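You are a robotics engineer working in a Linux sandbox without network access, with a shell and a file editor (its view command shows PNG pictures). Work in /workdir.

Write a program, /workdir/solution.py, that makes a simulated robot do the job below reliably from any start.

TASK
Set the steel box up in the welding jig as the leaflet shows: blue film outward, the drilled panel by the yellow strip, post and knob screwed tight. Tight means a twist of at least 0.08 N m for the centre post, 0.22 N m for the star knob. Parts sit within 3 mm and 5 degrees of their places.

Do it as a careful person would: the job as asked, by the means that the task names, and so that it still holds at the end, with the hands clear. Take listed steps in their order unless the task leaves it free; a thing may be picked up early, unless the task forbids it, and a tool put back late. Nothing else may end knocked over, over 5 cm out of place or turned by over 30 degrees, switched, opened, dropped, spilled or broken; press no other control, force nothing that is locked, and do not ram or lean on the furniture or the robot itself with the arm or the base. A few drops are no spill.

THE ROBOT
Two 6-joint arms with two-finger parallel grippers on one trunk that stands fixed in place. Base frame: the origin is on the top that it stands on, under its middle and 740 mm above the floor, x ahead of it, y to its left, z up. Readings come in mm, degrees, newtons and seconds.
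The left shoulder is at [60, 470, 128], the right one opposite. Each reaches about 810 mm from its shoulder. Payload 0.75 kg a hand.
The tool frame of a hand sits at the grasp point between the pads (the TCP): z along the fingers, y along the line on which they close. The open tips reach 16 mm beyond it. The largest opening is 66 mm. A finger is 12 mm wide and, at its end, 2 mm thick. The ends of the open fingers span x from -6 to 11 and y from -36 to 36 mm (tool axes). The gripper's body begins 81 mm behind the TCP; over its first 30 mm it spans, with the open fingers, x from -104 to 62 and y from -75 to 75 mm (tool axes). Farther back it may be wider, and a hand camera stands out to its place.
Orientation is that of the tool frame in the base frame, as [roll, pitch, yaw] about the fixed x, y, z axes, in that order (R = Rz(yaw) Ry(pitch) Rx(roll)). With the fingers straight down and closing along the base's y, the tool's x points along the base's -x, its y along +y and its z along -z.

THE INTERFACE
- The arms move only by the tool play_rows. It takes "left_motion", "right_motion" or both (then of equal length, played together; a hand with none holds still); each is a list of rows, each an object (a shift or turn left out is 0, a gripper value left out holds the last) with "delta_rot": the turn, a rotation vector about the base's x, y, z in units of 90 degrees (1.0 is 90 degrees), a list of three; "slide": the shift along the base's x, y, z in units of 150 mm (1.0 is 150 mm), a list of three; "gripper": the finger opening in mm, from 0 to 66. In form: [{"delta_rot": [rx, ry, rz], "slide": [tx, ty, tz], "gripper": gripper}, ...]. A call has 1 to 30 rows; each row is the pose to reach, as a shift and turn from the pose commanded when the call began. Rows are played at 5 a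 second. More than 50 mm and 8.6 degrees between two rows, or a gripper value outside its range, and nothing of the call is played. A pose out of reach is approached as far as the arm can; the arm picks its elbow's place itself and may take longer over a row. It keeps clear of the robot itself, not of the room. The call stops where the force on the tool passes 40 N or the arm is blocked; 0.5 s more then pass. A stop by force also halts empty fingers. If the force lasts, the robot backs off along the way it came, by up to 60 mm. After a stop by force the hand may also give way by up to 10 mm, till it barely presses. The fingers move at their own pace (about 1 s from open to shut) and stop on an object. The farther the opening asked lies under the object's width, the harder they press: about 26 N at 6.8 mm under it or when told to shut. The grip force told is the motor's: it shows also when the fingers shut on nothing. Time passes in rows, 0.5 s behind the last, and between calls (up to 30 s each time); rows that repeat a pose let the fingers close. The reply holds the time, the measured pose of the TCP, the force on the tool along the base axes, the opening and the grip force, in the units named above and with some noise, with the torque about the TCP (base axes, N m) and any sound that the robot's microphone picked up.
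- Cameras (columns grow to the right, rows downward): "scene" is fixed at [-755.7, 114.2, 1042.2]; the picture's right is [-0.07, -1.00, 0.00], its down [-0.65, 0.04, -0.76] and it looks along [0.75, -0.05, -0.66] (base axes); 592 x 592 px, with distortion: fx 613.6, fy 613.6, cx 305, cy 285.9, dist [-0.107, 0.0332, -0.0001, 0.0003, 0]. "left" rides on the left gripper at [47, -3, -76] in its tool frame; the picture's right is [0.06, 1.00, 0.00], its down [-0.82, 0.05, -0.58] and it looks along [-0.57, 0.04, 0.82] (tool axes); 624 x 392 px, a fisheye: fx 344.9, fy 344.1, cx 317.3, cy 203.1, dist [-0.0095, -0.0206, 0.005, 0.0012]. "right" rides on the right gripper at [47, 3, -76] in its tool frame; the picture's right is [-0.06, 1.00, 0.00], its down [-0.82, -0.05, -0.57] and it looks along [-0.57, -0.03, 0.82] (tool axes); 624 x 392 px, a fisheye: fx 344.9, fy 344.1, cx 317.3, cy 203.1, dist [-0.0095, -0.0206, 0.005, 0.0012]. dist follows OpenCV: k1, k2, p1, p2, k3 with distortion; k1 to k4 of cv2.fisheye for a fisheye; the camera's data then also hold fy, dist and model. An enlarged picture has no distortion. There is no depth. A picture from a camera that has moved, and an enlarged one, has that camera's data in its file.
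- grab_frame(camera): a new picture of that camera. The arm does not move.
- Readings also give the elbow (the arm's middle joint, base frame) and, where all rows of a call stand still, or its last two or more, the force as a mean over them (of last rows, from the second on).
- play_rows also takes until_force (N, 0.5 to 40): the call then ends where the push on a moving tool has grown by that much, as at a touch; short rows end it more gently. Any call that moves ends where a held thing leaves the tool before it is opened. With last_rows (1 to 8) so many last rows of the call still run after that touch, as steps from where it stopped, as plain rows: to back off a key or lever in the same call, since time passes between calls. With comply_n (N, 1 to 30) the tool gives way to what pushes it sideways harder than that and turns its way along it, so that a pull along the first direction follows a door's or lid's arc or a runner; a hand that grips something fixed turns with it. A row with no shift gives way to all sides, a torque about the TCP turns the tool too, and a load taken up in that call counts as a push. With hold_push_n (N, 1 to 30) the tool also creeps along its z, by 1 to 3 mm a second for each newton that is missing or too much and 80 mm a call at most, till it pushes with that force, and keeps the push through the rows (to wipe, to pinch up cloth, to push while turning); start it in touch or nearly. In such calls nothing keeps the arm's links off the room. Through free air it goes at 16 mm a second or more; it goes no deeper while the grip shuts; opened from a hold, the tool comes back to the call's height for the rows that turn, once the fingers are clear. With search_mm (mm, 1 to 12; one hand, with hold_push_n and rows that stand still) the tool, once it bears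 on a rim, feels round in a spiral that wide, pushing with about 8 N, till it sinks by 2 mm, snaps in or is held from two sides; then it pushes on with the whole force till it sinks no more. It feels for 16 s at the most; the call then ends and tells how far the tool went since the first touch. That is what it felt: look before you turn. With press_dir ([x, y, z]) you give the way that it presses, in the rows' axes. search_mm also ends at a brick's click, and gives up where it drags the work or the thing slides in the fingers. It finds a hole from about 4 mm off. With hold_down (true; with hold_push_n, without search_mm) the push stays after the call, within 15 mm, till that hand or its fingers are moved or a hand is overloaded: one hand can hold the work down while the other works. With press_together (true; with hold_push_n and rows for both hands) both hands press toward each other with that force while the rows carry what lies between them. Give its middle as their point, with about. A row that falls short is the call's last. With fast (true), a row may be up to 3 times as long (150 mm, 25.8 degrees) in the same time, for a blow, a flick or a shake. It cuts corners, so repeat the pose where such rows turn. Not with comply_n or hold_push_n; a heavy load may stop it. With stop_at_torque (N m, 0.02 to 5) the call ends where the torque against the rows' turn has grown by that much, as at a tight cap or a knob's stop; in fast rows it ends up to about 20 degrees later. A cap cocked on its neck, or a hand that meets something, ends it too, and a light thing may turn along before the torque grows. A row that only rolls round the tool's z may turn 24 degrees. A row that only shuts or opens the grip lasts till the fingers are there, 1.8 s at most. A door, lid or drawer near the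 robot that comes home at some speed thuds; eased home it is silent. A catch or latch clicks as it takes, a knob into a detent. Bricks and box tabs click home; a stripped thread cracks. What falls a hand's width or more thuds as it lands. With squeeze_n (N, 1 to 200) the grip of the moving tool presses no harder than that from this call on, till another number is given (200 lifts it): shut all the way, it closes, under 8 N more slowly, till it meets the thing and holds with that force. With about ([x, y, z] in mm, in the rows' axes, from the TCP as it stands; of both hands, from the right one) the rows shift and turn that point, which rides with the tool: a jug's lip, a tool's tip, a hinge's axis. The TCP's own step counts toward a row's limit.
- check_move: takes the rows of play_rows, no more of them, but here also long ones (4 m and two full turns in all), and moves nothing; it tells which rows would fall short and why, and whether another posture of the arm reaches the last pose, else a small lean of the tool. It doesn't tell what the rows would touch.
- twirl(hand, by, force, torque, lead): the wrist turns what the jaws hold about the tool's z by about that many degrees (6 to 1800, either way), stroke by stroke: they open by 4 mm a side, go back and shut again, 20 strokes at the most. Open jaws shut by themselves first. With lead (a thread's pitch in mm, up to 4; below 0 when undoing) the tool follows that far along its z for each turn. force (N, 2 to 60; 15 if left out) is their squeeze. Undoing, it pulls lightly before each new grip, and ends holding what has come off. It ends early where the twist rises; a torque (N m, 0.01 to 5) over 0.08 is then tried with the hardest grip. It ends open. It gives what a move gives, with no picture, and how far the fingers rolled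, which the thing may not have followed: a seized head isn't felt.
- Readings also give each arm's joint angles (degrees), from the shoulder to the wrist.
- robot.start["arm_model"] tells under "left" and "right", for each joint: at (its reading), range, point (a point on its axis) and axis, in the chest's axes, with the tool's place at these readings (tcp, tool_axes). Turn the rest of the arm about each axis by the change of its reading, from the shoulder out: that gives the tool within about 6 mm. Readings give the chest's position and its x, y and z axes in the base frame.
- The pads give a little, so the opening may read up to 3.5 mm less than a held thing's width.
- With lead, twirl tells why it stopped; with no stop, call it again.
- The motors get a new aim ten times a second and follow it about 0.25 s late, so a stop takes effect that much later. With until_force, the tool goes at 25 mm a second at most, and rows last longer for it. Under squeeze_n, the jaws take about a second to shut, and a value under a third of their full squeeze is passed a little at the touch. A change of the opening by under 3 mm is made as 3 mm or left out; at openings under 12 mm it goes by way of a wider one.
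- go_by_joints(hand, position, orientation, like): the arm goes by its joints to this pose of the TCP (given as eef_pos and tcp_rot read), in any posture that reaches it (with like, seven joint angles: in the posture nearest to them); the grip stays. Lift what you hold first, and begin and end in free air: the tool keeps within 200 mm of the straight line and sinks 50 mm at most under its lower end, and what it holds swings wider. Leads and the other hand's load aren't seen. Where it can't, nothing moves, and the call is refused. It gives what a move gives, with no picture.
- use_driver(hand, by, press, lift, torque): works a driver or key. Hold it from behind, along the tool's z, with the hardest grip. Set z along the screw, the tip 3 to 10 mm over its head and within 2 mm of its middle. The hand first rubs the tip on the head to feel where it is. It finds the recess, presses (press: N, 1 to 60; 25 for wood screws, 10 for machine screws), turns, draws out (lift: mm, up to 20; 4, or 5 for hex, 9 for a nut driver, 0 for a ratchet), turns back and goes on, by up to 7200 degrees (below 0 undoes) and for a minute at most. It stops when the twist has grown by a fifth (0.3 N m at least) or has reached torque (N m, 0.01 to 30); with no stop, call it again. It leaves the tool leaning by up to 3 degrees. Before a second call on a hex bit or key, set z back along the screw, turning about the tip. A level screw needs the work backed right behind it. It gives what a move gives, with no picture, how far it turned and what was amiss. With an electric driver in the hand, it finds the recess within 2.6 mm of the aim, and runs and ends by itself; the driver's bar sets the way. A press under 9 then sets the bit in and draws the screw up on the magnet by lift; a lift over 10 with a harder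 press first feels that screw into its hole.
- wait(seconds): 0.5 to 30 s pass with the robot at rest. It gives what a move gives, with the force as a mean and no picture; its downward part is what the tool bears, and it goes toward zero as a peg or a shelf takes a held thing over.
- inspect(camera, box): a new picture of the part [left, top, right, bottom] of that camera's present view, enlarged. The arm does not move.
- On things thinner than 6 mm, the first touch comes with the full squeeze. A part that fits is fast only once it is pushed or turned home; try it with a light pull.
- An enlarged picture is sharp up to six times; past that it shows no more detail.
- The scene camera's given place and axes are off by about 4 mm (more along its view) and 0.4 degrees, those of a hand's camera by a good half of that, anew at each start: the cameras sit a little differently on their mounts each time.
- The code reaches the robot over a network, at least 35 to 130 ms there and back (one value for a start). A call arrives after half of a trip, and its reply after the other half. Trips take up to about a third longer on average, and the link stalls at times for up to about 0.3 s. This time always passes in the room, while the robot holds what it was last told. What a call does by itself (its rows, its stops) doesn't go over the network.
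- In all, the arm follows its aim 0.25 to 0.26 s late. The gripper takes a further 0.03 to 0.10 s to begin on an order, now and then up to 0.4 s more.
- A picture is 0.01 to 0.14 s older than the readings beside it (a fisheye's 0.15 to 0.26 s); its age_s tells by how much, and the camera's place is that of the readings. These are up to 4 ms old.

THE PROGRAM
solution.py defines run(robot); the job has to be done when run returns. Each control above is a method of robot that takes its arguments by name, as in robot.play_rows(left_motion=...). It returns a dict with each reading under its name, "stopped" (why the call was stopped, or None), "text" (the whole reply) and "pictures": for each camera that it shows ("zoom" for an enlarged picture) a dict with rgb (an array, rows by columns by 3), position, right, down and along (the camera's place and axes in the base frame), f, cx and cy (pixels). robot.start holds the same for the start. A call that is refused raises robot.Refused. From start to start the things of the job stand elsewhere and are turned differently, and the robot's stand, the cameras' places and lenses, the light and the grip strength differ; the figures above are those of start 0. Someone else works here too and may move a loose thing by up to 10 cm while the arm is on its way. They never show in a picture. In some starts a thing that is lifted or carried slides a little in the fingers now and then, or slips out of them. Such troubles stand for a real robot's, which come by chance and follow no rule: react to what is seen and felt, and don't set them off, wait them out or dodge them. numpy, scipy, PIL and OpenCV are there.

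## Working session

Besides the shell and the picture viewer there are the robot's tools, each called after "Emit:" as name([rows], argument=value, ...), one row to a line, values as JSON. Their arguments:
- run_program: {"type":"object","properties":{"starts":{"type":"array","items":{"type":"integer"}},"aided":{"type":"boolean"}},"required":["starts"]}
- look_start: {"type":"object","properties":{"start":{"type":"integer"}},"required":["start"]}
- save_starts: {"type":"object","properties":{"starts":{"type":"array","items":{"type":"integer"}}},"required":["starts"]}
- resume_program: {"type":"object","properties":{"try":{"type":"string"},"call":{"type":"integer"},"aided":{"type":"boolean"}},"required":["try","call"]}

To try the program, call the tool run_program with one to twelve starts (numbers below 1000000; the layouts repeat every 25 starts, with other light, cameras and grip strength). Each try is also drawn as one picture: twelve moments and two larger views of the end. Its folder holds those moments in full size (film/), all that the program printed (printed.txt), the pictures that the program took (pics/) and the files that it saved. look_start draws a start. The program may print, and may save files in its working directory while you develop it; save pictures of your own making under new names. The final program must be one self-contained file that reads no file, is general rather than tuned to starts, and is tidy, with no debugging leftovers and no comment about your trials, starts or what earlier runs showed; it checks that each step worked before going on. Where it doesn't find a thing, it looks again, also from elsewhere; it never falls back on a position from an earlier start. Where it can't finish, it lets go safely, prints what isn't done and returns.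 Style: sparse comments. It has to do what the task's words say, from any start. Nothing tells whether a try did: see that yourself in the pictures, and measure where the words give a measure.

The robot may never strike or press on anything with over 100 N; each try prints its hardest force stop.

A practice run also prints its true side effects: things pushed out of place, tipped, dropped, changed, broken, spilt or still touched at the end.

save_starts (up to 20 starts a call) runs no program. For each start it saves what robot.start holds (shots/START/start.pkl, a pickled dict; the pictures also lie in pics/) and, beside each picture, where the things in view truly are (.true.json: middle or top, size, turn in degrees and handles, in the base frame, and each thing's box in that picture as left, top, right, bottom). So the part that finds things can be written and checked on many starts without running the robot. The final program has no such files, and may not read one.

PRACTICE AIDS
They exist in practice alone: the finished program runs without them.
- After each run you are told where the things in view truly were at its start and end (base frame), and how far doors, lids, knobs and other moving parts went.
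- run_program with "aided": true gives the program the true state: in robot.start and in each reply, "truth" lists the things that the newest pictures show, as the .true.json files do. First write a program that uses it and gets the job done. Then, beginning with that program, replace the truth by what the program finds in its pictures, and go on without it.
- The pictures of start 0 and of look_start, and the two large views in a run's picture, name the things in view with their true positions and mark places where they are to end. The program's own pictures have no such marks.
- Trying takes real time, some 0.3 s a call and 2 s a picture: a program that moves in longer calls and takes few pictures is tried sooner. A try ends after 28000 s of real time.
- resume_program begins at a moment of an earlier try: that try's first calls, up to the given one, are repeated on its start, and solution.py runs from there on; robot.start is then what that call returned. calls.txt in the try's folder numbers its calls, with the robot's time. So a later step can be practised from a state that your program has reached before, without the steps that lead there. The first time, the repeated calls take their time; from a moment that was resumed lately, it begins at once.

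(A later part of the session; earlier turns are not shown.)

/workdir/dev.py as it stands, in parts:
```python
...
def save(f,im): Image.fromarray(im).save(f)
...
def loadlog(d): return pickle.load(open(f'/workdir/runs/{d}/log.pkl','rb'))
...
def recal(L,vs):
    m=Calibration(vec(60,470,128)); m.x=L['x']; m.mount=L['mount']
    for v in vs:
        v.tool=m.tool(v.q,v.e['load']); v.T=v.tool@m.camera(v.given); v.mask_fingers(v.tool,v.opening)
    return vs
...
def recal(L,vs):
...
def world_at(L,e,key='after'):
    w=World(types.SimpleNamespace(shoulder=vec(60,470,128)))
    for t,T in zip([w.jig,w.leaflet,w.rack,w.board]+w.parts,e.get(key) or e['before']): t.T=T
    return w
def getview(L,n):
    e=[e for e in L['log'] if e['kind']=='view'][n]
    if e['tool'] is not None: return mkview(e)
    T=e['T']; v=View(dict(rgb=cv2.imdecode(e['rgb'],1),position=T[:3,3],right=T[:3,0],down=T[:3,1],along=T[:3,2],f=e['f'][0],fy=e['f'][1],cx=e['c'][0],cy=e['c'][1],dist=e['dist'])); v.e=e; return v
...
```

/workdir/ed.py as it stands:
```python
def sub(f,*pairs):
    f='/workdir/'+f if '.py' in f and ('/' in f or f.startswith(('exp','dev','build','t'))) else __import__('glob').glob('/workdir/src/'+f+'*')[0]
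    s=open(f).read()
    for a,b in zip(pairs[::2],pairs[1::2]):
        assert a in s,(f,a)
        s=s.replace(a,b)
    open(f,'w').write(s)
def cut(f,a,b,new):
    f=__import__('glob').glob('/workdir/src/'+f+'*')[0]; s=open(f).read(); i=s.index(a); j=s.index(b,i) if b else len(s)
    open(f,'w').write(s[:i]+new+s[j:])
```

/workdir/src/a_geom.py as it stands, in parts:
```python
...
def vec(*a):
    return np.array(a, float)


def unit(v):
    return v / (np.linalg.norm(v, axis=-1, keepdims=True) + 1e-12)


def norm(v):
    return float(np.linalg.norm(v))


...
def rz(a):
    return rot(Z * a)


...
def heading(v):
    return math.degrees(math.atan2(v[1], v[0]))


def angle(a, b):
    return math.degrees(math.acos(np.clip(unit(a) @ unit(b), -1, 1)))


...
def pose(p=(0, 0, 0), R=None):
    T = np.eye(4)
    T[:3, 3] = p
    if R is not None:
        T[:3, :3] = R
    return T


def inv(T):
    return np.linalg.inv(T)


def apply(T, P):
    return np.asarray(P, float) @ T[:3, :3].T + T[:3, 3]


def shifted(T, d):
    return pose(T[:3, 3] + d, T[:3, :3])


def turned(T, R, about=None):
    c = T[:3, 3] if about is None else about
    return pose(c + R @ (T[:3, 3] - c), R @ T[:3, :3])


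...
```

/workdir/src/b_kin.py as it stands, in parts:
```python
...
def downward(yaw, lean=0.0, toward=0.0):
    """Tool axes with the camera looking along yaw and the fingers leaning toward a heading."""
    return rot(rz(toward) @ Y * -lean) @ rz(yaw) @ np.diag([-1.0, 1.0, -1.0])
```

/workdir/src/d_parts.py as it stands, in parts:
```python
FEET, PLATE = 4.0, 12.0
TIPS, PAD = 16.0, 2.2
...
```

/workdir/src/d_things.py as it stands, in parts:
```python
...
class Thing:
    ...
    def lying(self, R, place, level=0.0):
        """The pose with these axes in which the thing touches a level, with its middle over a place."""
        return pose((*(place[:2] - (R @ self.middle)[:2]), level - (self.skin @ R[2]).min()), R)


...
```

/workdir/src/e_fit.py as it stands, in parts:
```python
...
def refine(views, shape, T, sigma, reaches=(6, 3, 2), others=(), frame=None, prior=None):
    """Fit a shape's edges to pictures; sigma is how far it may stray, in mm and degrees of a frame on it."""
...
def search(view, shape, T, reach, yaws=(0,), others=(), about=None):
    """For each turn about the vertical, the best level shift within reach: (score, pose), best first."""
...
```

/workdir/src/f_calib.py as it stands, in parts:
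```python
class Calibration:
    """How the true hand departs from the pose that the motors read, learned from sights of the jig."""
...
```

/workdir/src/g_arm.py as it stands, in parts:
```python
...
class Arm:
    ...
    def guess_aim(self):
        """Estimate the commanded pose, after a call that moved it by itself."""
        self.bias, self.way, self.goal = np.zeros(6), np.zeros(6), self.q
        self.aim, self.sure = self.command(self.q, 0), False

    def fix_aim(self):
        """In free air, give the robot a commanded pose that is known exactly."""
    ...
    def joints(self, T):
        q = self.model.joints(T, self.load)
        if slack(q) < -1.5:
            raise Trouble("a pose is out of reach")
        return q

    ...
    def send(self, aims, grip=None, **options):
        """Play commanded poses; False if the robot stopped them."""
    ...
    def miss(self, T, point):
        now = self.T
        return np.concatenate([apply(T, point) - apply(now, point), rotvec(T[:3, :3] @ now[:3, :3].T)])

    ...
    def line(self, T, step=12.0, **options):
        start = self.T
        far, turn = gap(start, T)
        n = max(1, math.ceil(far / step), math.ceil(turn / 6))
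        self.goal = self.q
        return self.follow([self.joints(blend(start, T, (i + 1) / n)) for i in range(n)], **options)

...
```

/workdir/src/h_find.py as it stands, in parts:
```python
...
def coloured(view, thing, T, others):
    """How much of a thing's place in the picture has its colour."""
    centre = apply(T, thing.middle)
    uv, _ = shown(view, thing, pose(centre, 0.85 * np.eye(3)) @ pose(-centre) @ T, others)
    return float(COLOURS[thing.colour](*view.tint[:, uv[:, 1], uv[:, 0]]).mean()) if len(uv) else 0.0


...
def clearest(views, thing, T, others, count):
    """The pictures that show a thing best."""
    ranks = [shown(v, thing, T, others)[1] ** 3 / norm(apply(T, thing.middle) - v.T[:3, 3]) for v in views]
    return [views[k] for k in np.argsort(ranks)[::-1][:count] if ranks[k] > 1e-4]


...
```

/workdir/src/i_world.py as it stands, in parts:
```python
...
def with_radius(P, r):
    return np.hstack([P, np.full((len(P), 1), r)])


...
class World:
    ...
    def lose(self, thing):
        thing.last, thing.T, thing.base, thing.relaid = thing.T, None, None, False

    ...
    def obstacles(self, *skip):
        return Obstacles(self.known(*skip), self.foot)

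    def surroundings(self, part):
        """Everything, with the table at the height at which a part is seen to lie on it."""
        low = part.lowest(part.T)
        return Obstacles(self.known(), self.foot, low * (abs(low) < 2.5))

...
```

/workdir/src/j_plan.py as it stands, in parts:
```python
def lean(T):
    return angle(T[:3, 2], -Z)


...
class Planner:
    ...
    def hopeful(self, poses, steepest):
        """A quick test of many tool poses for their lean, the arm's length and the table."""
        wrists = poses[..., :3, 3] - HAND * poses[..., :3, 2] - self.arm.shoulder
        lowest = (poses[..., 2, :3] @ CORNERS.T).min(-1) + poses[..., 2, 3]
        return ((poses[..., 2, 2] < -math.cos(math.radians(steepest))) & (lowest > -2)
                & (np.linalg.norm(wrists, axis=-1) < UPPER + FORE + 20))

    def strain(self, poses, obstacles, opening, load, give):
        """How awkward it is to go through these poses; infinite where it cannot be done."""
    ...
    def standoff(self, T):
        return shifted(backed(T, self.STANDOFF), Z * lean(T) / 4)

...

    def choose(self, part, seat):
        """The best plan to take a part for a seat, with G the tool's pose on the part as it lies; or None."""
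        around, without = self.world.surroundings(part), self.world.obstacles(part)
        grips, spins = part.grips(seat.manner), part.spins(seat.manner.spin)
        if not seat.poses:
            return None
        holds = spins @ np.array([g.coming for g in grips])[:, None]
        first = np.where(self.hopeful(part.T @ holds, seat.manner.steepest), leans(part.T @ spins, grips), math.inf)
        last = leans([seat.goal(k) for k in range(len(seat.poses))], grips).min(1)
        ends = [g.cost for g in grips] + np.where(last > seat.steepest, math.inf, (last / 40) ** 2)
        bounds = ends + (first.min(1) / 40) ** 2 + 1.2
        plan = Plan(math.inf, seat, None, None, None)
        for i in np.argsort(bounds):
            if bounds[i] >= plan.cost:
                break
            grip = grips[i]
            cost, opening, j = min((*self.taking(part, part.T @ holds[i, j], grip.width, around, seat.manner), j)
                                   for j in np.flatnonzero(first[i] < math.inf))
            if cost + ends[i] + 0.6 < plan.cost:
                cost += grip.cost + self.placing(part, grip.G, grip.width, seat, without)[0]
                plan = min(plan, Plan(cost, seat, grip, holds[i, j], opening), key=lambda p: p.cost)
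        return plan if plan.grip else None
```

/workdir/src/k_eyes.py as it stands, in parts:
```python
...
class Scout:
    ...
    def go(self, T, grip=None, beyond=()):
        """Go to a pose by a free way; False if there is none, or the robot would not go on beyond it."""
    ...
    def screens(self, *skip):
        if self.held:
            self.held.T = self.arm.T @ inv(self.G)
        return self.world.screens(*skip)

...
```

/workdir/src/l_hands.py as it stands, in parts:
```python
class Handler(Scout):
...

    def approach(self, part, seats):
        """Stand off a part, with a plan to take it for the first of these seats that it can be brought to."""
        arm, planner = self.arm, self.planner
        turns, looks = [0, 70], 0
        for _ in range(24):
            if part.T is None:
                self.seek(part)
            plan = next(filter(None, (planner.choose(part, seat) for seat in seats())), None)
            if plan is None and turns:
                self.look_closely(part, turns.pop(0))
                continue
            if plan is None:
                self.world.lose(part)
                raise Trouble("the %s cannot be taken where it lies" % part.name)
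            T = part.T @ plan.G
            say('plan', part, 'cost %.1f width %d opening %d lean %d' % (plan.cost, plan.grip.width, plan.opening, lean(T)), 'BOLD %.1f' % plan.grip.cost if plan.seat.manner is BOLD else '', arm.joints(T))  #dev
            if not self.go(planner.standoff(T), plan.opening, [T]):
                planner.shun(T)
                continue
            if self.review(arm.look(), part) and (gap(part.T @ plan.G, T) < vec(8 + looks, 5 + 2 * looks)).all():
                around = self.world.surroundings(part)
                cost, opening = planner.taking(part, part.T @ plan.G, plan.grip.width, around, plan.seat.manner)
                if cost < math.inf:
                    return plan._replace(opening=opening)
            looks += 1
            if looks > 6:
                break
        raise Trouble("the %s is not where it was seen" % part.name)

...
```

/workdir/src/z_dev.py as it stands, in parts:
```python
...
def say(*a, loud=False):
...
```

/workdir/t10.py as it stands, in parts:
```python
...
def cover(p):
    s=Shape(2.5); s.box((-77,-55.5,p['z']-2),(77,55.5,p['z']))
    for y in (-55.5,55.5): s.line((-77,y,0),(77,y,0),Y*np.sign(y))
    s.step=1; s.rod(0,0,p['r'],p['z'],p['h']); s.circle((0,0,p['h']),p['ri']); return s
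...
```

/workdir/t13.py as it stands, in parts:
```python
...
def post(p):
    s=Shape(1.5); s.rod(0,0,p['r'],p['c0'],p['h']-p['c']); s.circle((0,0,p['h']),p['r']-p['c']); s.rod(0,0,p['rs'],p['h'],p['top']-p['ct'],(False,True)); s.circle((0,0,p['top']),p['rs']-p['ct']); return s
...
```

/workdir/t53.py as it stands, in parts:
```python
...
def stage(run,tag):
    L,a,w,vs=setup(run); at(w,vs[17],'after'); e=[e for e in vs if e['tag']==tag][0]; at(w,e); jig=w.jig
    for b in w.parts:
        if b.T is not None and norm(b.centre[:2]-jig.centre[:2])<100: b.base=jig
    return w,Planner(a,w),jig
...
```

View /tmp/a.png

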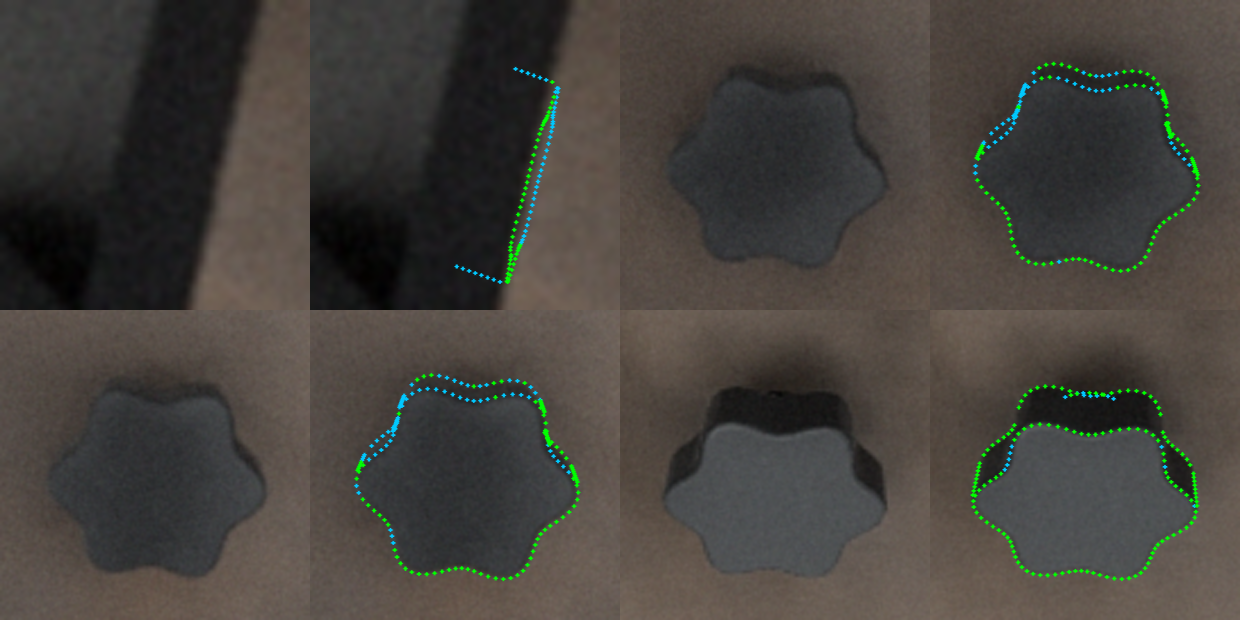

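```bash
cd /workdir; grep -v "creep\| go " runs/037_start21/say.txt | sed -n '/v20 /,$p' | head -50 | cut -c1-190; sed -n '/def make_jig/,/^def /p' src/d_parts.py; grep -n "PINS\b.*=\|FEET\b.*=" src/*.py | head -3
```

```text
121 v20 anchor 0.96 468 [0.4 0.5 0.2 -0.0 -0.0 -0.0]
121 v20 in hand centre post 0.60 191 [-13.1 -0.9 15.7 0.9 5.8 -0.8]
126 v20 at gate 7 0 0 [-0.4 -0.1 -0.6 0.3 -0.1 -0.1]
129 v21 anchor 0.91 511 [0.1 0.5 0.2 -0.0 0.0 -0.0]
129 v21 in hand centre post 0.55 178 [0.0 0.9 -0.2 -0.2 -0.3 1.0]
129 v21 landed 0.00 [-0.1 2.2 0.3 0.4 -1.0 -0.5]
   TRUTH centre post [327.0 259.0 74.0] y117 t0
135 v22 anchor 0.92 512 [0.1 0.5 0.2 -0.0 0.0 -0.1]
135 v22 check centre post 0.24 93 [-0.0 0.2 -0.1 -0.3 0.0 -0.0] loose 0.29 109 [1.0 -0.4 -3.8 -0.7 -1.2 0.0]
141 v23 anchor 0.94 705 [-0.0 -0.1 -0.2 0.0 -0.0 -0.0]
141 v23 check centre post 0.37 143 [-0.3 -1.4 -0.1 0.2 0.0 -0.0] loose 0.44 152 [-5.6 0.3 3.9 1.7 3.9 0.0]
146 v24 anchor 0.94 737 [0.0 -0.0 0.1 0.0 0.0 -0.0]
146 v24 check centre post 0.20 76 [0.3 -0.3 0.0 -0.1 -0.0 -0.0] loose 0.35 81 [6.6 4.0 -2.2 1.0 -6.9 -0.0]
146 v24 TROUBLE not in place centre post
158 v27 found centre post(419,36,57.2 t168 y60)
158 v27 plan centre post(419,36,57.2 t168 y60) cost 5.6 width 16 opening 32 lean 47  [-35.1 49.4 66.5 -54.5 62.2 -64.8]
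177 v28 review centre post(419,36,57.2 t168 y60) 0.56 112 [5.3 -0.6 2.7 3.0 -14.2 0.0]
177 v28 review slotted block(335,52,12.7 t0 y-12) 0.96 340 [-0.5 -0.3 0.2 0.1 0.2 -0.1]
177 v28 found centre post(455,55,22.2 t76 y-50)
203 v29 review centre post(455,55,22.2 t76 y-50) 0.44 49 [-0.7 -0.4 -3.8 4.6 2.0 0.1]
203 v29 review leaflet(555,32,131.0 t0 y-135) 0.89 49 [-0.8 -2.0 0.7 0.0 0.0 0.1]
216 v32 found centre post(288,-447,12.5 t99 y80)
216 v32 TROUBLE the centre post cannot be taken where it lies
216 v32 recover 65.90 False
269 v41 found centre post(372,-10,56.0 t170 y45)
269 v41 plan centre post(372,-10,56.0 t170 y45) cost 5.8 width 16 opening 32 lean 51  [-43.5 43.6 79.7 -67.4 44.1 -69.4]
294 v42 review centre post(372,-10,56.0 t170 y45) 0.23 54 [0.4 -8.0 -2.3 -2.4 1.5 -0.0]
294 v42 review cover(188,-67,13.4 t0 y112) 0.86 384 [-0.2 0.8 0.4 0.2 0.2 0.2]
311 v45 found centre post(419,35,56.3 t167 y46)
311 v45 plan centre post(419,35,56.3 t167 y46) cost 5.6 width 16 opening 32 lean 46  [-35.7 48.3 68.0 -53.9 59.7 -64.8]
333 v46 review centre post(419,35,56.3 t167 y46) 0.60 120 [0.2 1.3 2.0 -4.6 0.7 -0.6]
333 v46 review slotted block(334,52,12.9 t0 y-12) 0.94 332 [-0.0 0.2 -0.3 0.1 0.2 -0.1]
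352 v49 found centre post(564,441,7.6 t90 y-125)
385 v50 review centre post(564,441,7.6 t90 y-125) 0.07 11 [0.0 -50.2 45.7 -79.8 -0.0 -0.0]
385 v50 review peg board(713,341,4.7 t0 y70) 0.98 120 [-0.3 0.2 0.1 0.0 0.1 0.3]
385 v50 review purge ring(698,359,6.4 t0 y-0) 0.52 98 [2.2 -5.8 0.0 0.2 0.1 0.0]
385 v50 found centre post(868,636,56.5 t21 y105)
385 v50 TROUBLE the centre post cannot be taken where it lies
385 v50 recover 65.90 False
413 v53 found centre post(659,213,19.2 t90 y-99)
443 v54 review centre post(659,213,19.2 t90 y-99) 0.84 38 [11.6 -55.9 41.0 -88.9 0.3 4.8]
443 v54 review peg board(713,341,4.8 t0 y71) 0.95 169 [1.0 -1.6 -0.7 -0.2 -0.0 0.0]
443 v54 review purge ring(698,359,6.4 t0 y-0) 0.28 50 [5.8 3.5 0.0 0.0 -0.1 -0.0]
462 v55 review centre post(663,228,10.5 t87 y40) 0.88 74 [7.1 73.9 100.0 97.6 -4.3 0.7]
462 v55 review peg board(715,341,4.1 t0 y71) 0.93 195 [0.0 1.3 0.7 -0.1 -0.2 0.2]
462 v55 review purge ring(698,359,6.4 t0 y-0) 0.28 55 [3.7 5.0 0.0 0.0 -0.0 0.0]
462 v55 TROUBLE the centre post cannot be taken where it lies
462 v55 recover 65.90 False
491 v58 found centre post(599,207,11.5 t88 y-138)
524 v59 review centre post(599,207,11.5 t88 y-138) 0.69 107 [2.6 -4.1 -1.1 -3.8 -0.0 0.0]
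def make_jig():
    s = Shape(3.0)
    s.box((-128.85, -103.7, 0), (128.85, 103.7, PLATE), foot=False)
    s.loop(rectangle(110.35, 7.25, (0, -96.15)), PLATE + 0.2)
    s.step = 1.8
    for a, b in ((1, 1), (1, -1), (-1, 1), (-1, -1)):
        s.rod(a * 119, b * 94, 4.85, PLATE, PLATE + 3.7)
        for x, y in ((a * 16, b * PINS[1]), (a * PINS[0], b * 16)):
            s.rod(x, y, 4, PLATE, PLATE + 12.5, (True, False))
            s.circle((x, y, PLATE + 15.85), 2.55)
        foot = rectangle(6.8, 6.8, (a * 82.5, b * 57.45))
        s.prism(foot, PLATE, PLATE + 12, ends=(True, False))
        s.boxes.append((vec(*foot[0], PLATE), vec(*foot[2], PLATE + 14)))
        s.loop(rectangle(5.1, 5.1, (a * 83.5, b * 58.45)), PLATE + 17.95)
    s.circle((0, 0, PLATE + 11), 3)
    return s


def make_hand(opening):
src/d_parts.py:3:FEET, PLATE = 4.0, 12.0
src/d_parts.py:5:PINS = vec(97.0, 72.0)
```

```bash
cd /workdir; cat > t64.py <<'E'
from dev import *
import time
def find_on_jig(views, post, world):
    others, jig, tries = world.screens(post), world.jig, []
    for view in clearest(views, jig, jig.T, [], 1):
        for (R, period), x, y in itertools.product(post.rests, range(-100, 101, 40), range(-80, 81, 40)):
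            T = post.lying(R, apply(jig.T, (x, y, 0)), FEET + PLATE)
            tries += search(view, post.shape, T, 22, range(0, period, 5), others, apply(T, post.middle))[:1]
    out=[]
    for s, T in sorted(tries, key=lambda t: -t[0])[:12]:
        f=refine(clearest(views, post, T, others, 3), post.shape, T, (5,5,.3,.3,.3,5), (5,4,3,2), others, pose(apply(T,post.middle)))
        out.append((f.share,f.count,s,apply(inv(jig.T),apply(f.T,post.middle)),angle(f.T[:3,2],Z),coloured(view,post,f.T,others)))
    return out
for d,ns in (('037_start21',[25,26,27]),('037_start21',[22,23,24]),('037_start21',[41]),('037_start20',[3,4,5]),('037_start23',[3,4,5])):
    L=loadlog(d); vs=[getview(L,n) for n in ns]; w=world_at(L,getview(L,27 if d[-2:]=='21' else 18).e); 
    if d[-2:]!='21': vs=recal(L,vs)
    w.post.T=None
    t=time.time(); o=find_on_jig(vs,w.post,w); print(d,ns,round(time.time()-t,1))
    for r in sorted(o,key=lambda r:-r[0])[:4]: print('   %.2f %d %.2f %s t%.0f c%.2f'%r)
E
python3 t64.py
```

```text
037_start21 [25, 26, 27] 15.0
   0.63 706 0.24 [-14.38   3.12  69.16] t0 c1.00
   0.52 365 0.42 [  9.33 -95.64  19.53] t90 c0.00
   0.50 413 0.44 [-10.21 -93.6   19.21] t90 c0.03
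   0.45 345 0.41 [-49.35 -96.23  18.9 ] t90 c0.00
037_start21 [22, 23, 24] 12.2
   0.87 191 0.42 [-85.22 -94.79  19.36] t90 c0.00
   0.57 442 0.61 [-10.33 -94.01  19.41] t89 c0.00
   0.56 615 0.29 [-14.67   2.83  69.91] t1 c1.00
   0.55 297 0.71 [-46.6  -96.39  18.91] t89 c0.00
037_start21 [41] 11.5
   0.86 92 0.39 [-36.25 -96.76  19.52] t90 c0.00
   0.62 172 0.53 [-69.95 -97.2   69.4 ] t0 c0.00
   0.60 176 0.32 [-82.54 -97.31  69.4 ] t0 c0.13
   0.58 218 0.23 [-14.36   2.88  69.45] t0 c1.00
037_start20 [3, 4, 5] 12.5
   0.52 542 0.56 [-53.25 -96.77  18.36] t90 c0.00
   0.45 472 0.52 [-36.56 -95.3   18.83] t90 c0.02
   0.44 311 0.37 [ 47.5  -94.32  18.8 ] t90 c0.14
   0.40 362 0.42 [  7.22 -94.92  19.46] t90 c0.08
037_start23 [3, 4, 5] 13.9
   0.54 427 0.48 [ 45.4  -94.24  19.28] t90 c0.09
   0.45 451 0.60 [-14.11 -96.19  17.97] t90 c0.01
   0.45 479 0.65 [-56.81 -96.16  18.31] t90 c0.02
   0.43 416 0.57 [  6.92 -96.24  17.91] t89 c0.00
```

```bash
cd /workdir; cat src/b_kin.py src/f_calib.py src/g_arm.py
```

```text
UPPER, FORE, HAND = 305.85, 300.0, 199.7
CRANK = 11.23
# The first two joints are held to where the arm clears its own base.
LOW = vec(-76, -45, 17, -175, 8, -175)
HIGH = vec(62, 70 + CRANK, 178 - CRANK, 175, 126, 175)
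AXES = (Z, Y, Y, Z, Y, Z)
LINKS = (0, UPPER, FORE, 0, 0, HAND)


def chain(q, shoulder):
    """Joint points, joint axes and the tool's pose."""
    R, p, points, axes = np.eye(3), shoulder, [], []
    for a, axis, length in zip(q, AXES, LINKS):
        points.append(p)
        axes.append(R @ axis)
        R = R @ rot(axis * a)
        p = p + R[:, 2] * length
    return np.array(points), np.array(axes), pose(p, R)


def forward(q, shoulder):
    return chain(q, shoulder)[2]


def backward(T, shoulder, clamp=False):
    """Elbow-up joint angles for a tool pose, or None where it is too far."""
    w = T[:3, 3] - HAND * T[:3, 2] - shoulder
    d = float(np.clip(norm(w), 60, UPPER + FORE - 0.5))
    if d != norm(w) and not clamp:
        return None
    bend = math.degrees(math.acos((d * d - UPPER ** 2 - FORE ** 2) / (2 * UPPER * FORE)))
    lift = angle(w, Z) - math.degrees(math.acos((d * d + UPPER ** 2 - FORE ** 2) / (2 * UPPER * d)))
    M = (rz(heading(w)) @ rot(Y * (lift + bend))).T @ T[:3, :3]
    return vec(heading(w), lift, bend, heading(M[:, 2]), angle(M[:, 2], Z), heading((-M[2, 0], M[2, 1])))


def slack(q):
    return -1e3 if q is None else float(np.minimum(q - LOW, HIGH - q).min())


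def downward(yaw, lean=0.0, toward=0.0):
    """Tool axes with the camera looking along yaw and the fingers leaning toward a heading."""
    return rot(rz(toward) @ Y * -lean) @ rz(yaw) @ np.diag([-1.0, 1.0, -1.0])


class Calibration:
    """How the true hand departs from the pose that the motors read, learned from sights of the jig."""

    SAG = vec(0, 0, 0.03, 0, 0, 0)
    # Each joint's tilt (6 x 3), its sag (6), the tool's shift (3), the camera's tilt (3), the jig's x, y and yaw.
    SPREAD = vec(.3, .4, .3, .2, .4, .2, .2, .5, .2, .3, .3, 3.5, .3, 3.5, .3, .3, .3, 3.5,
                 .01, .03, .05, .35, .35, .01, 1.3, 1, 1.5, .25, .25, .25, 30, 30, 6)
    FLOOR = np.diag(vec(.15, .15, .2, .06, .06, .05) ** 2)

    def __init__(self, shoulder):
        self.shoulder = shoulder
        self.x = np.zeros(len(self.SPREAD))
        self.mount = np.zeros(3)
        self.origin = np.eye(4)
        self.sights = []

    def torques(self, q, load):
        points, axes, T = chain(q, self.shoulder)
        masses = ((1, 0.8, points[1] + 0.65 * (points[2] - points[1])),
                  (2, 0.75, points[2] + 0.63 * (points[3] - points[2])),
                  (5, 0.7, apply(T, (-13, 0, -118))), (5, load, apply(T, (0, 0, 20))))
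        total = np.zeros(6)
        for last, kg, p in masses:
            d = p - points[:last + 1]
            total[:last + 1] += 0.00981 * kg * (d[:, 0] * axes[:last + 1, 1] - d[:, 1] * axes[:last + 1, 0])
        return total

    def frames(self, q, torques):
        R, p, joints = np.eye(3), self.shoulder, []
        for j, a in enumerate(q + (self.SAG + self.x[18:24]) * torques):
            R = R @ rot(self.x[3 * j:3 * j + 3])
            joints.append((p, R))
            R = R @ rot(AXES[j] * a)
            p = p + R[:, 2] * LINKS[j]
        return joints, pose(p + R @ self.x[24:27], R)

    def tool(self, q, load):
        return self.frames(q, self.torques(q, load))[1]

    def joints(self, T, load):
        """The readings at which the true tool has this pose."""
        read = T
        for _ in range(3):
            q = backward(read, self.shoulder, clamp=True)
            read = forward(q, self.shoulder) @ inv(self.tool(q, load)) @ T
        return backward(read, self.shoulder)

    def camera(self, given):
        """The camera's pose in the tool's frame."""
        return turned(shifted(given, self.mount), rot(self.x[27:30]), Z * TIPS)

    def jig(self):
        return turned(shifted(self.origin, vec(*self.x[30:32], 0)), rz(self.x[32]))

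    def learn(self, q, load, view, fit):
        weight = np.linalg.inv(2 * np.linalg.inv(fit.info + 1e-4 * np.eye(6)) + self.FLOOR)
        self.sights.append((q, self.torques(q, load), view.given, inv(view.T) @ fit.T, weight))
        for _ in range(3):
            info, pull = np.diag(self.SPREAD ** -2), -self.x * self.SPREAD ** -2
            for sight in self.sights:
                miss, J = self.linearise(*sight[:4])
                weight = sight[4]
                if len(self.sights) > 8:
                    weight = weight / (1 + miss @ weight @ miss / 40)
                info += J.T @ weight @ J
                pull -= J.T @ weight @ miss
            self.x += np.linalg.solve(info, pull)

    def linearise(self, q, torques, given, seen):
        joints, tool = self.frames(q, torques)
        T, jig = tool @ self.camera(given) @ seen, self.jig()

        def spin(p, axes):
            return np.hstack([np.radians(np.cross(axes, T[:3, 3] - p)), axes])

        def slide(axes):
            return np.hstack([axes, 0 * axes])

        rows = [spin(p, R.T) for p, R in joints]
        rows += [spin(p, (R @ axis)[None]) * t for (p, R), axis, t in zip(joints, AXES, torques)]
        rows += [slide(tool[:3, :3].T), spin(apply(tool, Z * TIPS), tool[:3, :3].T),
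                 -slide(np.eye(3)[:2]), -spin(jig[:3, 3], Z[None])]
        return deviation(T, jig), np.kron(np.eye(2), jig[:3, :3].T) @ np.vstack(rows).T


class Trouble(Exception):
    """A step did not work."""


class Arm:
    """One arm, steered in joint space with its droop and friction taken into account."""

    DROOP = vec(0, 0.16, 0.16, 0.75, 0.5, 0)
    BAND = vec(0.27, 0.19, 0.45, 0.08, 0.08, 0)
    SCATTER = vec(0.14, 0.16, 0.2, 0.1, 0.1, 0.1)
    LEEWAY = vec(0.15, 1, 1, 1.5, 1.5, 0.6)

    def __init__(self, robot, side):
        self.robot, self.side = robot, side
        self.shoulder = vec(*robot.start["arm_model"][side]["point"][0][:2], 0) + vec(*robot.start["chest position"])
        self.model = Calibration(self.shoulder)
        self.load, self.lens = 0.0, None
        self.note(robot.start)
        self.guess_aim()

    def note(self, reply):
        self.reply = reply
        said = {k[len(self.side) + 1:]: v for k, v in reply.items() if k.startswith(self.side + "_")}
        self.read = pose(said["eef_pos"], Rotation.from_euler("xyz", said["tcp_rot"], degrees=True).as_matrix())
        self.angles, self.opening = said["joint angles"], said["opening"]
        self.force = said["force"] + Z * 9.81 * self.load
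        self.twist = -float(self.read[:3, 2] @ said["moment"])
        self.q = backward(self.read, self.shoulder, clamp=True)

    def guess_aim(self):
        """Estimate the commanded pose, after a call that moved it by itself."""
        self.bias, self.way, self.goal = np.zeros(6), np.zeros(6), self.q
        self.aim, self.sure = self.command(self.q, 0), False

    def fix_aim(self):
        """In free air, give the robot a commanded pose that is known exactly."""
        if not self.sure:
            self.guess_aim()
            try:
                self.note(self.robot.go_by_joints(
                    hand=self.side, position=self.aim[:3, 3].tolist(), like=self.angles,
                    orientation=Rotation.from_matrix(self.aim[:3, :3]).as_euler("xyz", degrees=True).tolist()))
                self.sure = not self.reply["stopped"]
            except self.robot.Refused:
                pass

    @property
    def T(self):
        return self.model.tool(self.q, self.load)

    def joints(self, T):
        q = self.model.joints(T, self.load)
        if slack(q) < -1.5:
            raise Trouble("a pose is out of reach")
        return q

    def command(self, q, way):
        band = self.BAND + vec(0, 0.075, 0, 0, 0, 0) * abs(self.model.torques(q, self.load))
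        return forward(q - self.DROOP * self.model.torques(q, 1.4 * self.load) - self.bias + way * band, self.shoulder)

    def rows(self, aims):
        rows, last = [], 0 * Z
        for T in aims:
            turn = rotvec(T[:3, :3] @ self.aim[:3, :3].T)
            last = min(turn, turn - 360 * unit(turn), key=lambda r: norm(r - last))
            rows.append({"slide": ((T[:3, 3] - self.aim[:3, 3]) / 150).tolist(), "delta_rot": (last / 90).tolist()})
        return rows

    def send(self, aims, grip=None, **options):
        """Play commanded poses; False if the robot stopped them."""
        steps, last = [], self.aim
        for T in aims:
            far, turn = gap(T, last)
            n = max(1, math.ceil(far / 49), math.ceil(turn / 8.5))
            steps += [blend(last, T, (i + 1) / n) for i in range(n)]
            last = T
        for i in range(0, len(steps), 30):
            rows = self.rows(steps[i:i + 30])
            if grip is not None:
                for row in rows:
                    row["gripper"] = float(np.clip(grip, 0, 66))
            try:
                self.note(self.robot.play_rows(**{self.side + "_motion": rows}, **options))
            except self.robot.Refused as refusal:
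                say('REFUSED', refusal, loud=True)  #dev
                return False
            self.aim = steps[i + len(rows) - 1]
            if self.reply["stopped"] or "out of reach" in self.reply["text"]:
                self.guess_aim()
                return False
        return True

    def allows(self, corners):
        """Whether the robot would go through these postures without meeting itself, even if folded a little more."""
        n, corners = 28 // len(corners), [q + (0, 0, 1.2 * (q[2] > 120), 0, 0, 0) for q in corners]
        path = [q for a, b in zip([self.q] + corners, corners) for q in np.linspace(a, b, n + 1)[1:]]
        rows = self.rows([self.command(q, 0) for q in path])
        try:
            text = self.robot.check_move(**{self.side + "_motion": rows})["text"]
            if "fall short" in text: say('CHECK', text[:300], *corners)  #dev
            return "fall short" not in text
        except self.robot.Refused:
            return True

    def follow(self, path, grip=None, learn=0.0, exact=False, rest=1, **options):
        """Go through these readings, one a row; a share of what is missed corrects the later commands."""
        aims, last, start, before = [], self.goal, self.goal, self.q
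        for q in path:
            self.way = np.where(np.abs(q - last) > 0.02, np.sign(q - last), self.way)
            aims.append(self.command(q, self.way))
            last = q
        # The robot passes over very small changes of the command; a slight roll makes it take them up.
        aims += [aims[-1] @ pose(R=rz(1.2))] * exact + aims[-1:] * rest
        self.goal = last
        if not self.send(aims, grip, **options):
            return False
        moved = (np.abs(last - start) > 0.02) | (np.abs(self.q - before) > 0.25) | (np.arange(6) > 2)
        # An almost straight elbow comes to rest anywhere, and its neighbours make up for it.
        miss = self.q - last
        miss += miss[2] * np.clip(1.5 - last[2] / 40, 0, 1) * vec(0, 0.5, -1, 0, 0.5 * math.cos(math.radians(last[3])), 0)
        self.bias = np.clip(self.bias + learn * moved * miss, -self.LEEWAY, self.LEEWAY)
        return gap(self.read, forward(last, self.shoulder))[0] < 30

    def miss(self, T, point):
        now = self.T
        return np.concatenate([apply(T, point) - apply(now, point), rotvec(T[:3, :3] @ now[:3, :3].T)])

    def nudge(self, T, point, within, rows=1, free=True):
        """A small step toward a pose that stirs as few joints as will do, since each that moves adds scatter."""
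        joints, now = self.model.frames(self.q, np.zeros(6))
        axes = np.array([R @ axis for (_, R), axis in zip(joints, AXES)])
        J = np.hstack([np.radians(np.cross(axes, apply(now, point) - [p for p, _ in joints])), axes]).T
        J, miss = J / vec(*within)[:, None], self.miss(T, point) / within
        options = []
        for k in range(56, 64):
            stirred = k >> np.arange(6) & 1
            used = J * stirred
            step = np.linalg.solve(used.T @ used + 0.2 * np.eye(6), used.T @ miss)
            options.append((norm(miss - J @ step) ** 2 + norm(used * self.SCATTER) ** 2, k, step, stirred))
        step, stirred = min(options)[2:]
        self.way = np.sign(step)
        self.goal = np.where(stirred, self.q, np.clip(self.goal, self.q - 0.1, self.q + 0.1))
        path = [self.goal + step * (i + 1) / rows for i in range(rows)]
        return self.follow(path, learn=0.5 * free, exact=rows == 1)

    def creep(self, T, point, within):
        """A short stroke toward a pose; False if something holds the point back."""
        start = apply(self.T, point)
        if not self.nudge(T, point, within, rows=2, free=False):
            raise Trouble("the arm was stopped")
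        meant = apply(self.model.tool(self.goal, self.load), point)
        way = unit(meant - start)
        say('creep', (meant - apply(self.T, point)) @ way, -self.force @ way, self.miss(T, point))  #dev
        return (meant - apply(self.T, point)) @ way < 2.8 or -self.force @ way < 6.5

    def settle(self, T, point=0 * Z, within=(0.4, 0.4, 1.2, 0.8, 0.8, 0.6), tries=7):
        """Bring a point of the tool to its place within so many mm and degrees."""
        for k in range(tries):
            miss = np.abs(self.miss(T, point) / within)
            if max(norm(miss[:2]), miss.max()) < 1 + 0.1 * k:
                break
            far, turn = gap(self.T, T)
            if not (self.line(T) if far > 7 or turn > 1.5 else self.nudge(T, point, within)):
                raise Trouble("the arm was stopped")

    def line(self, T, step=12.0, **options):
        start = self.T
        far, turn = gap(start, T)
        n = max(1, math.ceil(far / step), math.ceil(turn / 6))
        self.goal = self.q
        return self.follow([self.joints(blend(start, T, (i + 1) / n)) for i in range(n)], **options)

    def sweep(self, corners, grip=None, pace=1.0):
        """Go from corner to corner in joint space, easing in and out."""
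        path, last = [], self.q
        for q in corners:
            poses = [forward(last + (q - last) * s, self.shoulder) for s in np.linspace(0, 1, 7)]
            rows = 6 * max(max(far / 44, turn / 8) for far, turn in map(gap, poses, poses[1:])) / pace
            if rows > 0.05:
                speed = np.concatenate([[0.4], np.ones(max(0, math.ceil(rows - 0.8))), [0.4]])
                path += [last + (q - last) * s for s in np.cumsum(speed) / speed.sum()]
            last = q
        self.goal, self.bias = self.q, self.bias * 0.7
        if not self.follow(path or [last], grip, rest=2):
            raise Trouble("the arm was stopped on its way")

    def grip(self, opening, squeeze=200):
        self.send([self.aim] * 3, opening, squeeze_n=squeeze)
        return self.opening

    @property
    def rolled(self):
        return backward(self.aim, self.shoulder, clamp=True)[5]

    def roll(self, to, **options):
        """Turn the last joint alone; False if the robot stopped it."""
        turn = to - self.rolled
        n = math.ceil(abs(turn) / 8.4)
        self.goal = vec(*self.goal[:5], to)
        return self.send([self.aim @ pose(R=rz(turn * min(1, (i + 1) / n))) for i in range(n + 1)], **options)

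    def mean_twist(self, count=3):
        """The torque with which the hand turns what it holds clockwise."""
        twists = []
        for _ in range(count):
            self.note(self.robot.wait(seconds=0.5))
            twists.append(self.twist)
        return float(np.mean(twists))

    def look(self, centre=None, radius=0.0):
        """A picture from the hand, enlarged round a ball if one is given."""
        if centre is None:
            view = View(self.robot.grab_frame(camera=self.side)["pictures"][self.side])
        else:
            wide = self.lens
            p = apply(inv(self.T @ self.model.camera(wide.given)), centre)
            half = float(np.clip(wide.f[0] * radius / norm(p), 52, 190))
            c = np.clip(wide.pixels(p), half, vec(wide.w, wide.h) - half - 1)
            box = [int(v) for v in (*(c - half), *(c + half))]
            view = View(self.robot.inspect(camera=self.side, box=box)["pictures"]["zoom"])
        view.given = inv(self.read) @ view.T
        if self.lens:
            view.given[:3, 3] = self.lens.given[:3, 3]
        view.q, view.tool = self.q, self.T
        view.T = view.tool @ self.model.camera(view.given)
        view.mask_fingers(view.tool, self.opening + 1.2 * (self.load > 0))
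        if centre is None:
            self.lens = view
        return view
```

```bash
cd /workdir; grep -v "creep" runs/037_start24/say.txt | grep -n "cover\|no way\|TROUBLE\|REPLY" | cut -c1-200 | head -40; cat t53.py; sed -n '/def make_cover/,/^def /p' src/d_parts.py
```

```text
39:58 v17 found cover(75,-241,14.1 t0 y93)
71:234 v22 REPLY stopped in row 10 (left hand): the torque grew by the amount asked; the commanded pose is now the measured one stopped in row 10 (left hand): the torque grew by the amount asked; the 
113:330 v29 no way
114:330 v29 TROUBLE there is no way to the place of the slotted block
115:331 v29 recover 55.40 True
145:398 v37 review cover(75,-241,14.1 t0 y93) 0.73 147 [2.6 0.4 1.2 0.1 -0.2 -0.9]
150:414 v37 REPLY stopped in row 11 (left hand): the held thing left the tool; the commanded pose is now the measured one stopped in row 11 (left hand): the held thing left the tool; the commanded pos
151:414 v37 TROUBLE the arm was stopped on its way
152:418 v37 recover 66.00 False
239:597 v51 no way
240:597 v51 TROUBLE there is no way to the place of the slotted block
241:599 v51 recover 55.40 True
244:600 v52 no way
245:600 v52 TROUBLE there is no way to the place of the slotted block
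246:604 v52 recover 55.40 True
249:605 v53 no way
250:605 v53 TROUBLE there is no way to the place of the slotted block
251:609 v53 recover 55.40 True
254:610 v54 no way
255:610 v54 TROUBLE there is no way to the place of the slotted block
256:614 v54 recover 55.40 True
411:956 v106 TROUBLE the cover cannot be taken where it lies
412:956 v106 recover 12.20 False
416:976 v109 found cover(75,-240,14.5 t0 y92)
417:976 v109 TROUBLE the cover cannot be taken where it lies
418:976 v109 recover 66.00 False
422:996 v112 found cover(74,-240,14.4 t0 y92)
423:996 v112 TROUBLE the cover cannot be taken where it lies
424:996 v112 recover 66.00 False
428:1016 v115 found cover(75,-240,14.7 t0 y93)
429:1016 v115 TROUBLE the cover cannot be taken where it lies
430:1016 v115 recover 66.00 False
434:1036 v118 found cover(74,-240,14.6 t0 y92)
435:1036 v118 TROUBLE the cover cannot be taken where it lies
436:1036 v118 recover 66.00 False
440:1058 v121 found cover(74,-240,14.4 t0 y93)
441:1058 v121 TROUBLE the cover cannot be taken where it lies
442:1058 v121 recover 66.00 False
446:1078 v124 found cover(75,-240,14.4 t0 y92)
447:1078 v124 TROUBLE the cover cannot be taken where it lies
from t38 import *
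def stage(run,tag):
    L,a,w,vs=setup(run); at(w,vs[17],'after'); e=[e for e in vs if e['tag']==tag][0]; at(w,e); jig=w.jig
    for b in w.parts:
        if b.T is not None and norm(b.centre[:2]-jig.centre[:2])<100: b.base=jig
    return w,Planner(a,w),jig
if __name__=='__main__':
    w,P,jig=stage('034_start28','cover'); print(w.bare_spots(w.cover))
    chain_plan(P,w.cover,Seat(jig,spun(PLATE+67,180),(42,8)))
    w,P,jig=stage('034_start25','star knob'); chain_plan(P,w.knob,Seat(jig,spun(PLATE+114),(4,),steepest=3))
    w,P,jig=stage('034_start25','washer'); chain_plan(P,w.washer,Seat(jig,spun(PLATE+97),(20,)))
def make_cover():
    s = Shape(2.5)
    s.box((-77.2, -55.5, 8), (77.2, 55.5, 9.9))
    for side in (-1, 1):
        s.line((-77, side * 55.5, 0), (77, side * 55.5, 0), Y * side)
        s.boxes.append((vec(-77, side * 54.5 - 1, 0), vec(77, side * 54.5 + 1, 8)))
    s.step = 1.0
    s.rod(0, 0, 11.85, 9.9, 29.9)
    s.circle((0, 0, 30.2), 6.1)
    return s


def make_panel(half, drilled=False):
```

```bash
cd /workdir; ls runs/037_start24 runs/037_start24/film | head -40; cat t38.py; python3 - <<'E'
import glob,json
import numpy as np
# all layouts: bearing / distance of each part from the left shoulder
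for s in range(20):
    f=glob.glob(f'/workdir/shots/{s}/pics/*scene.true.json')+glob.glob(f'/workdir/shots/{s}/*scene*.true.json')
    d=json.load(open(f[0])); d=d if isinstance(d,list) else d.get('things',d)
    o=[]
    for t in d:
        c=np.array(t['centre'][:2])-(60,470); b=np.degrees(np.arctan2(c[1],c[0])); r=np.linalg.norm(c)
        if b<-72 or r>690: o.append('%s %.0f/%.0f'%(t['name'],b,r))
    print(s,o)
E
```

```text
runs/037_start24:
calls.txt
film
film.png
log.pkl
pics
printed.txt
say.txt
solution.py

runs/037_start24/film:
00_0s.png
01_38s.png
02_94s.png
03_137s.png
04_202s.png
05_280s.png
06_386s.png
07_554s.png
08_778s.png
09_912s.png
10_1072s.png
11_1206s.png
from dev import *
import time
class A:
    shoulder=vec(60,470,128); load=0
def setup(run):
    L=loadlog(run); a=types.SimpleNamespace(shoulder=vec(60,470,128),load=0); a.model=Calibration(a.shoulder); a.model.x=L['x']; a.model.mount=L['mount']
    w=World(a); vs=[e for e in L['log'] if e['kind']=='view']
    return L,a,w,vs
def at(w,e,key='before'):
    for t,T in zip([w.jig,w.leaflet,w.rack,w.board]+w.parts,e[key]): t.T=T
    w.ground+=[t.centre[:2] for t in w.known()]
def plan(P,part,seat):
    t=time.time()
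    def seats():
        yield seat
        yield from P.stopovers(part,seat,part.rest+(not part.relaid))
    for s in seats():
        c=P.choose(part,s)
        if c:
            k=P.placing(part,c.grip.G,c.grip.width,s,P.world.obstacles(part))[1]
            T=part.T@c.G
            print(part.name,part.centre,'cost %.1f gripcost %.1f w%d o%d lean %d'%(c.cost,c.grip.cost,c.grip.width,c.opening,lean(T)),'bold' if s.manner is BOLD else '','direct' if s is seat else 'stop tilt %d lean %d'%(angle(s.goal(k)[:3,2],Z),lean(s.goal(k)@c.grip.G)),P.arm.model.joints(T,0),'palm %.1f'%apply(T,PALM)[:,2].min(),'%.1fs'%(time.time()-t))
            return None if s is seat else s.goal(k)
    print(part.name,part.centre,'NONE','%.1fs'%(time.time()-t))
def chain_plan(P,part,seat):
    part.relaid=False
    for _ in range(5):
        T=plan(P,part,seat)
        if T is None: return
        part.T=T; part.relaid=True
if __name__=='__main__':
  for run,name in (('028_start17','washer'),('028_start3','cover'),('028_start5','blocks'),('028_start0','knob'),('028_start1','knob')):
    L,a,w,vs=setup(run); print(run)
    e=[e for e in vs if e['tag']=='centre post'][0]; at(w,e); P=Planner(a,w); jig=w.jig
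    seat={'washer':Seat(jig,spun(PLATE+97),(20,)),'cover':Seat(jig,spun(PLATE+67,180),(42,8)),'blocks':Seat(jig,[block_pose(s) for s in range(4)],(16,)),'knob':Seat(jig,spun(PLATE+114),(4,),steepest=3)}[name]
    for part in (w.blocks if name=='blocks' else [getattr(w,name)]):
        chain_plan(P,part,seat); part.T=None
0 ['slotted block -85/356', 'top cover -80/559', 'thrust washer -10/729']
1 ['slotted block -86/417']
2 ['slotted block -76/336', 'top cover -82/640']
3 ['slotted block -79/196', 'slotted block -84/486', 'slotted block -93/302', 'top cover -92/635']
4 ['slotted block -79/369', 'slotted block -81/204', 'top cover -73/613']
5 ['slotted block -104/338', 'slotted block -82/381', 'top cover -75/620']
6 ['slotted block -104/246', 'slotted block -89/406', 'slotted block -81/485', 'top cover -84/670']
7 ['slotted block -80/357', 'slotted block -102/288', 'top cover -76/643']
8 ['slotted block -87/391', 'slotted block -73/462', 'slotted block -84/252', 'top cover -84/572']
9 ['slotted block -84/479', 'slotted block -78/331', 'top cover -80/625', 'thrust washer -12/694']
10 ['slotted block -86/406', 'slotted block -73/490', 'slotted block -88/260', 'top cover -83/650']
11 ['slotted block -86/265', 'slotted block -76/412', 'purge ring 4/697', 'top cover -78/670', 'thrust washer -14/723']
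12 ['slotted block -77/348', 'slotted block -81/181', 'top cover -76/671']
13 ['slotted block -84/456', 'top cover -81/645']
14 ['slotted block -84/295', 'slotted block -83/387', 'top cover -75/680', 'star knob -15/719']
15 ['slotted block -92/330', 'slotted block -85/220', 'top cover -75/618']
16 ['slotted block -96/233', 'slotted block -80/314', 'top cover -81/651']
17 ['slotted block -83/294', 'slotted block -83/459', 'thrust washer -19/760']
18 ['slotted block -72/165', 'slotted block -76/323', 'top cover -78/665']
19 ['slotted block -98/207', 'slotted block -87/283', 'top cover -80/560']
```

```bash
cd /workdir; python3 -c "
from PIL import Image
im=Image.open('runs/037_start24/film/11_1206s.png'); print(im.size); im.thumbnail((1000,1000)); im.save('/tmp/a.png')"
```

```text
(640, 400)
```

View /tmp/a.png

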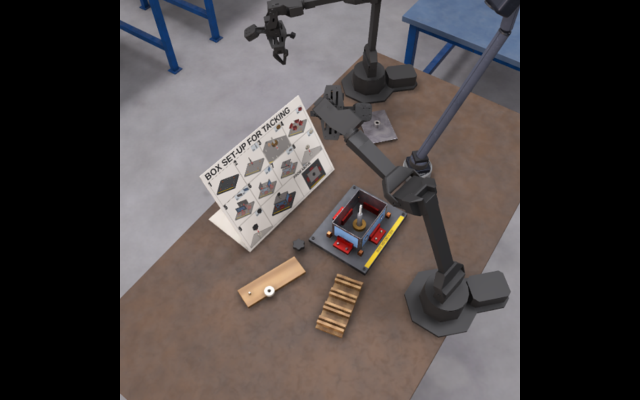

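```bash
cd /workdir; python3 - <<'E'
from ed import *
sub('j_plan','''    def choose(self, part, seat):''','''    def dragging(self, cover):
        """The tool's pose with its tips on a cover that is too far to take, and the shift that draws it nearer; or None."""
        around, without = self.world.surroundings(cover), self.world.obstacles(cover)
        options = []
        for x, y, length in itertools.product((-62, -30, 0, 30, 62), (-40, 0, 40), (45, 80)):
            point = apply(cover.T, (x, y, 14))
            pull = unit((point - cover.centre) * (1, 1, 0)) * length
            gain = norm(cover.centre - self.arm.handy) - norm(cover.centre + pull - self.arm.handy)
            if gain > 15 and math.hypot(x, y) > 35 and without.around(shifted(cover.T, pull), with_radius(cover.skin, 0), table=False) > 15:
                bearing = heading(point - self.arm.shoulder)
                for tilt, side, turn in itertools.product(range(0, 51, 10), range(-90, 31, 15), (0, 180)):
                    T = pose(point, downward(bearing + side + turn, tilt, bearing + side)) @ pose(-Z * TIPS)
                    way = [T, self.standoff(T), shifted(T, pull), self.standoff(shifted(T, pull))]
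                    if self.hopeful(np.array(way), 52).all():
                        options.append((self.strain(way, around, 0.0, 0.0, 0.0) - gain / 25, T, pull))
        cost, T, pull = min(options, key=lambda o: o[0], default=(math.inf, None, None))
        return (T, pull) if cost < math.inf else None

    def choose(self, part, seat):''')
sub('g_arm','''        self.model = Calibration(self.shoulder)
''','''        self.handy = self.shoulder * (1, 1, 0) + rz(-45) @ X * 400
        self.model = Calibration(self.shoulder)
''')
sub('g_arm','''    def grip(self, opening, squeeze=200):''','''    def drag(self, shift, force):
        """Bear down on what is under the fingertips, and draw it along."""
        aims = [shifted(self.aim, shift * s) for s in np.clip(np.linspace(-0.5, 1.1, 28), 0, 1)]
        self.send(aims, hold_push_n=force, press_dir=[0, 0, -1])
        self.guess_aim()

    def grip(self, opening, squeeze=200):''')
sub('l_hands','''    def approach(self, part, seats):''','''    def draw_nearer(self, cover):
        """Slide the cover over the table with the shut fingertips; False if there is no room for that."""
        arm, planner = self.arm, self.planner
        T, pull = planner.dragging(cover) or (None, None)
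        if T is None or not self.go(planner.standoff(T), 0, [T, shifted(T, pull)]):
            return False
        say('drag', cover, pull, lean(T), arm.joints(T))  #dev
        arm.fix_aim()
        arm.line(T, 8)
        arm.drag(pull, 10)
        say('dragged', arm.miss(shifted(T, pull), Z * TIPS), arm.force)  #dev
        arm.line(planner.standoff(shifted(T, pull)), 8)
        arm.fix_aim()
        cover.T = shifted(cover.T, pull)
        self.world.lose(cover)
        return True

    def approach(self, part, seats):''')
sub('l_hands','''        turns, looks = [0, 70], 0
''','''        turns, looks, drags = [0, 70], 0, 2 * (part is self.world.cover)
''')
sub('l_hands','''            if plan is None:
                self.world.lose(part)
''','''            if plan is None and drags and self.draw_nearer(part):
                drags -= 1
                continue
            if plan is None:
                self.world.lose(part)
''')
E
cat > t65.py <<'E'
from t53 import *
w,P,jig=stage('037_start24','cover'); P.arm.handy=P.arm.shoulder*(1,1,0)+rz(-45)@X*400
T0=w.cover.T.copy()
for d in ((0,0),(-40,0),(0,-40),(40,-60),(-30,-30)):
  for yaw in (0,45,90):
    w.cover.T=turned(shifted(T0,vec(*d,0)),rz(yaw)); t=time.time()
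    r=P.dragging(w.cover)
    print(d,yaw,r and (r[0][:3,3],r[1],round(lean(r[0])),P.arm.model.joints(r[0],0).round()),round(time.time()-t,1))
E
python3 t65.py; cat build.py; ls exp*.py | tail -3
```

```text
import sys,glob
fs=sorted(glob.glob('/workdir/src/[a-y]_*.py'))
if len(sys.argv)>1: fs+=['/workdir/src/z_dev.py']+[f for f in sys.argv[1:] if f!='dev']
txt=''.join(open(f).read() for f in fs)
if len(sys.argv)==1: txt=''.join(l for l in txt.splitlines(True) if not l.rstrip().endswith('#dev'))
open('/workdir/solution.py','w').write(txt)
compile(open('/workdir/solution.py').read(),'solution.py','exec')
exp6.py
exp_lib.py
explore_lib.pyTraceback (most recent call last):
  File "/workdir/t65.py", line 3, in <module>
    T0=w.cover.T.copy()
       ^^^^^^^^^^^^^^
AttributeError: 'NoneType' object has no attribute 'copy'
```

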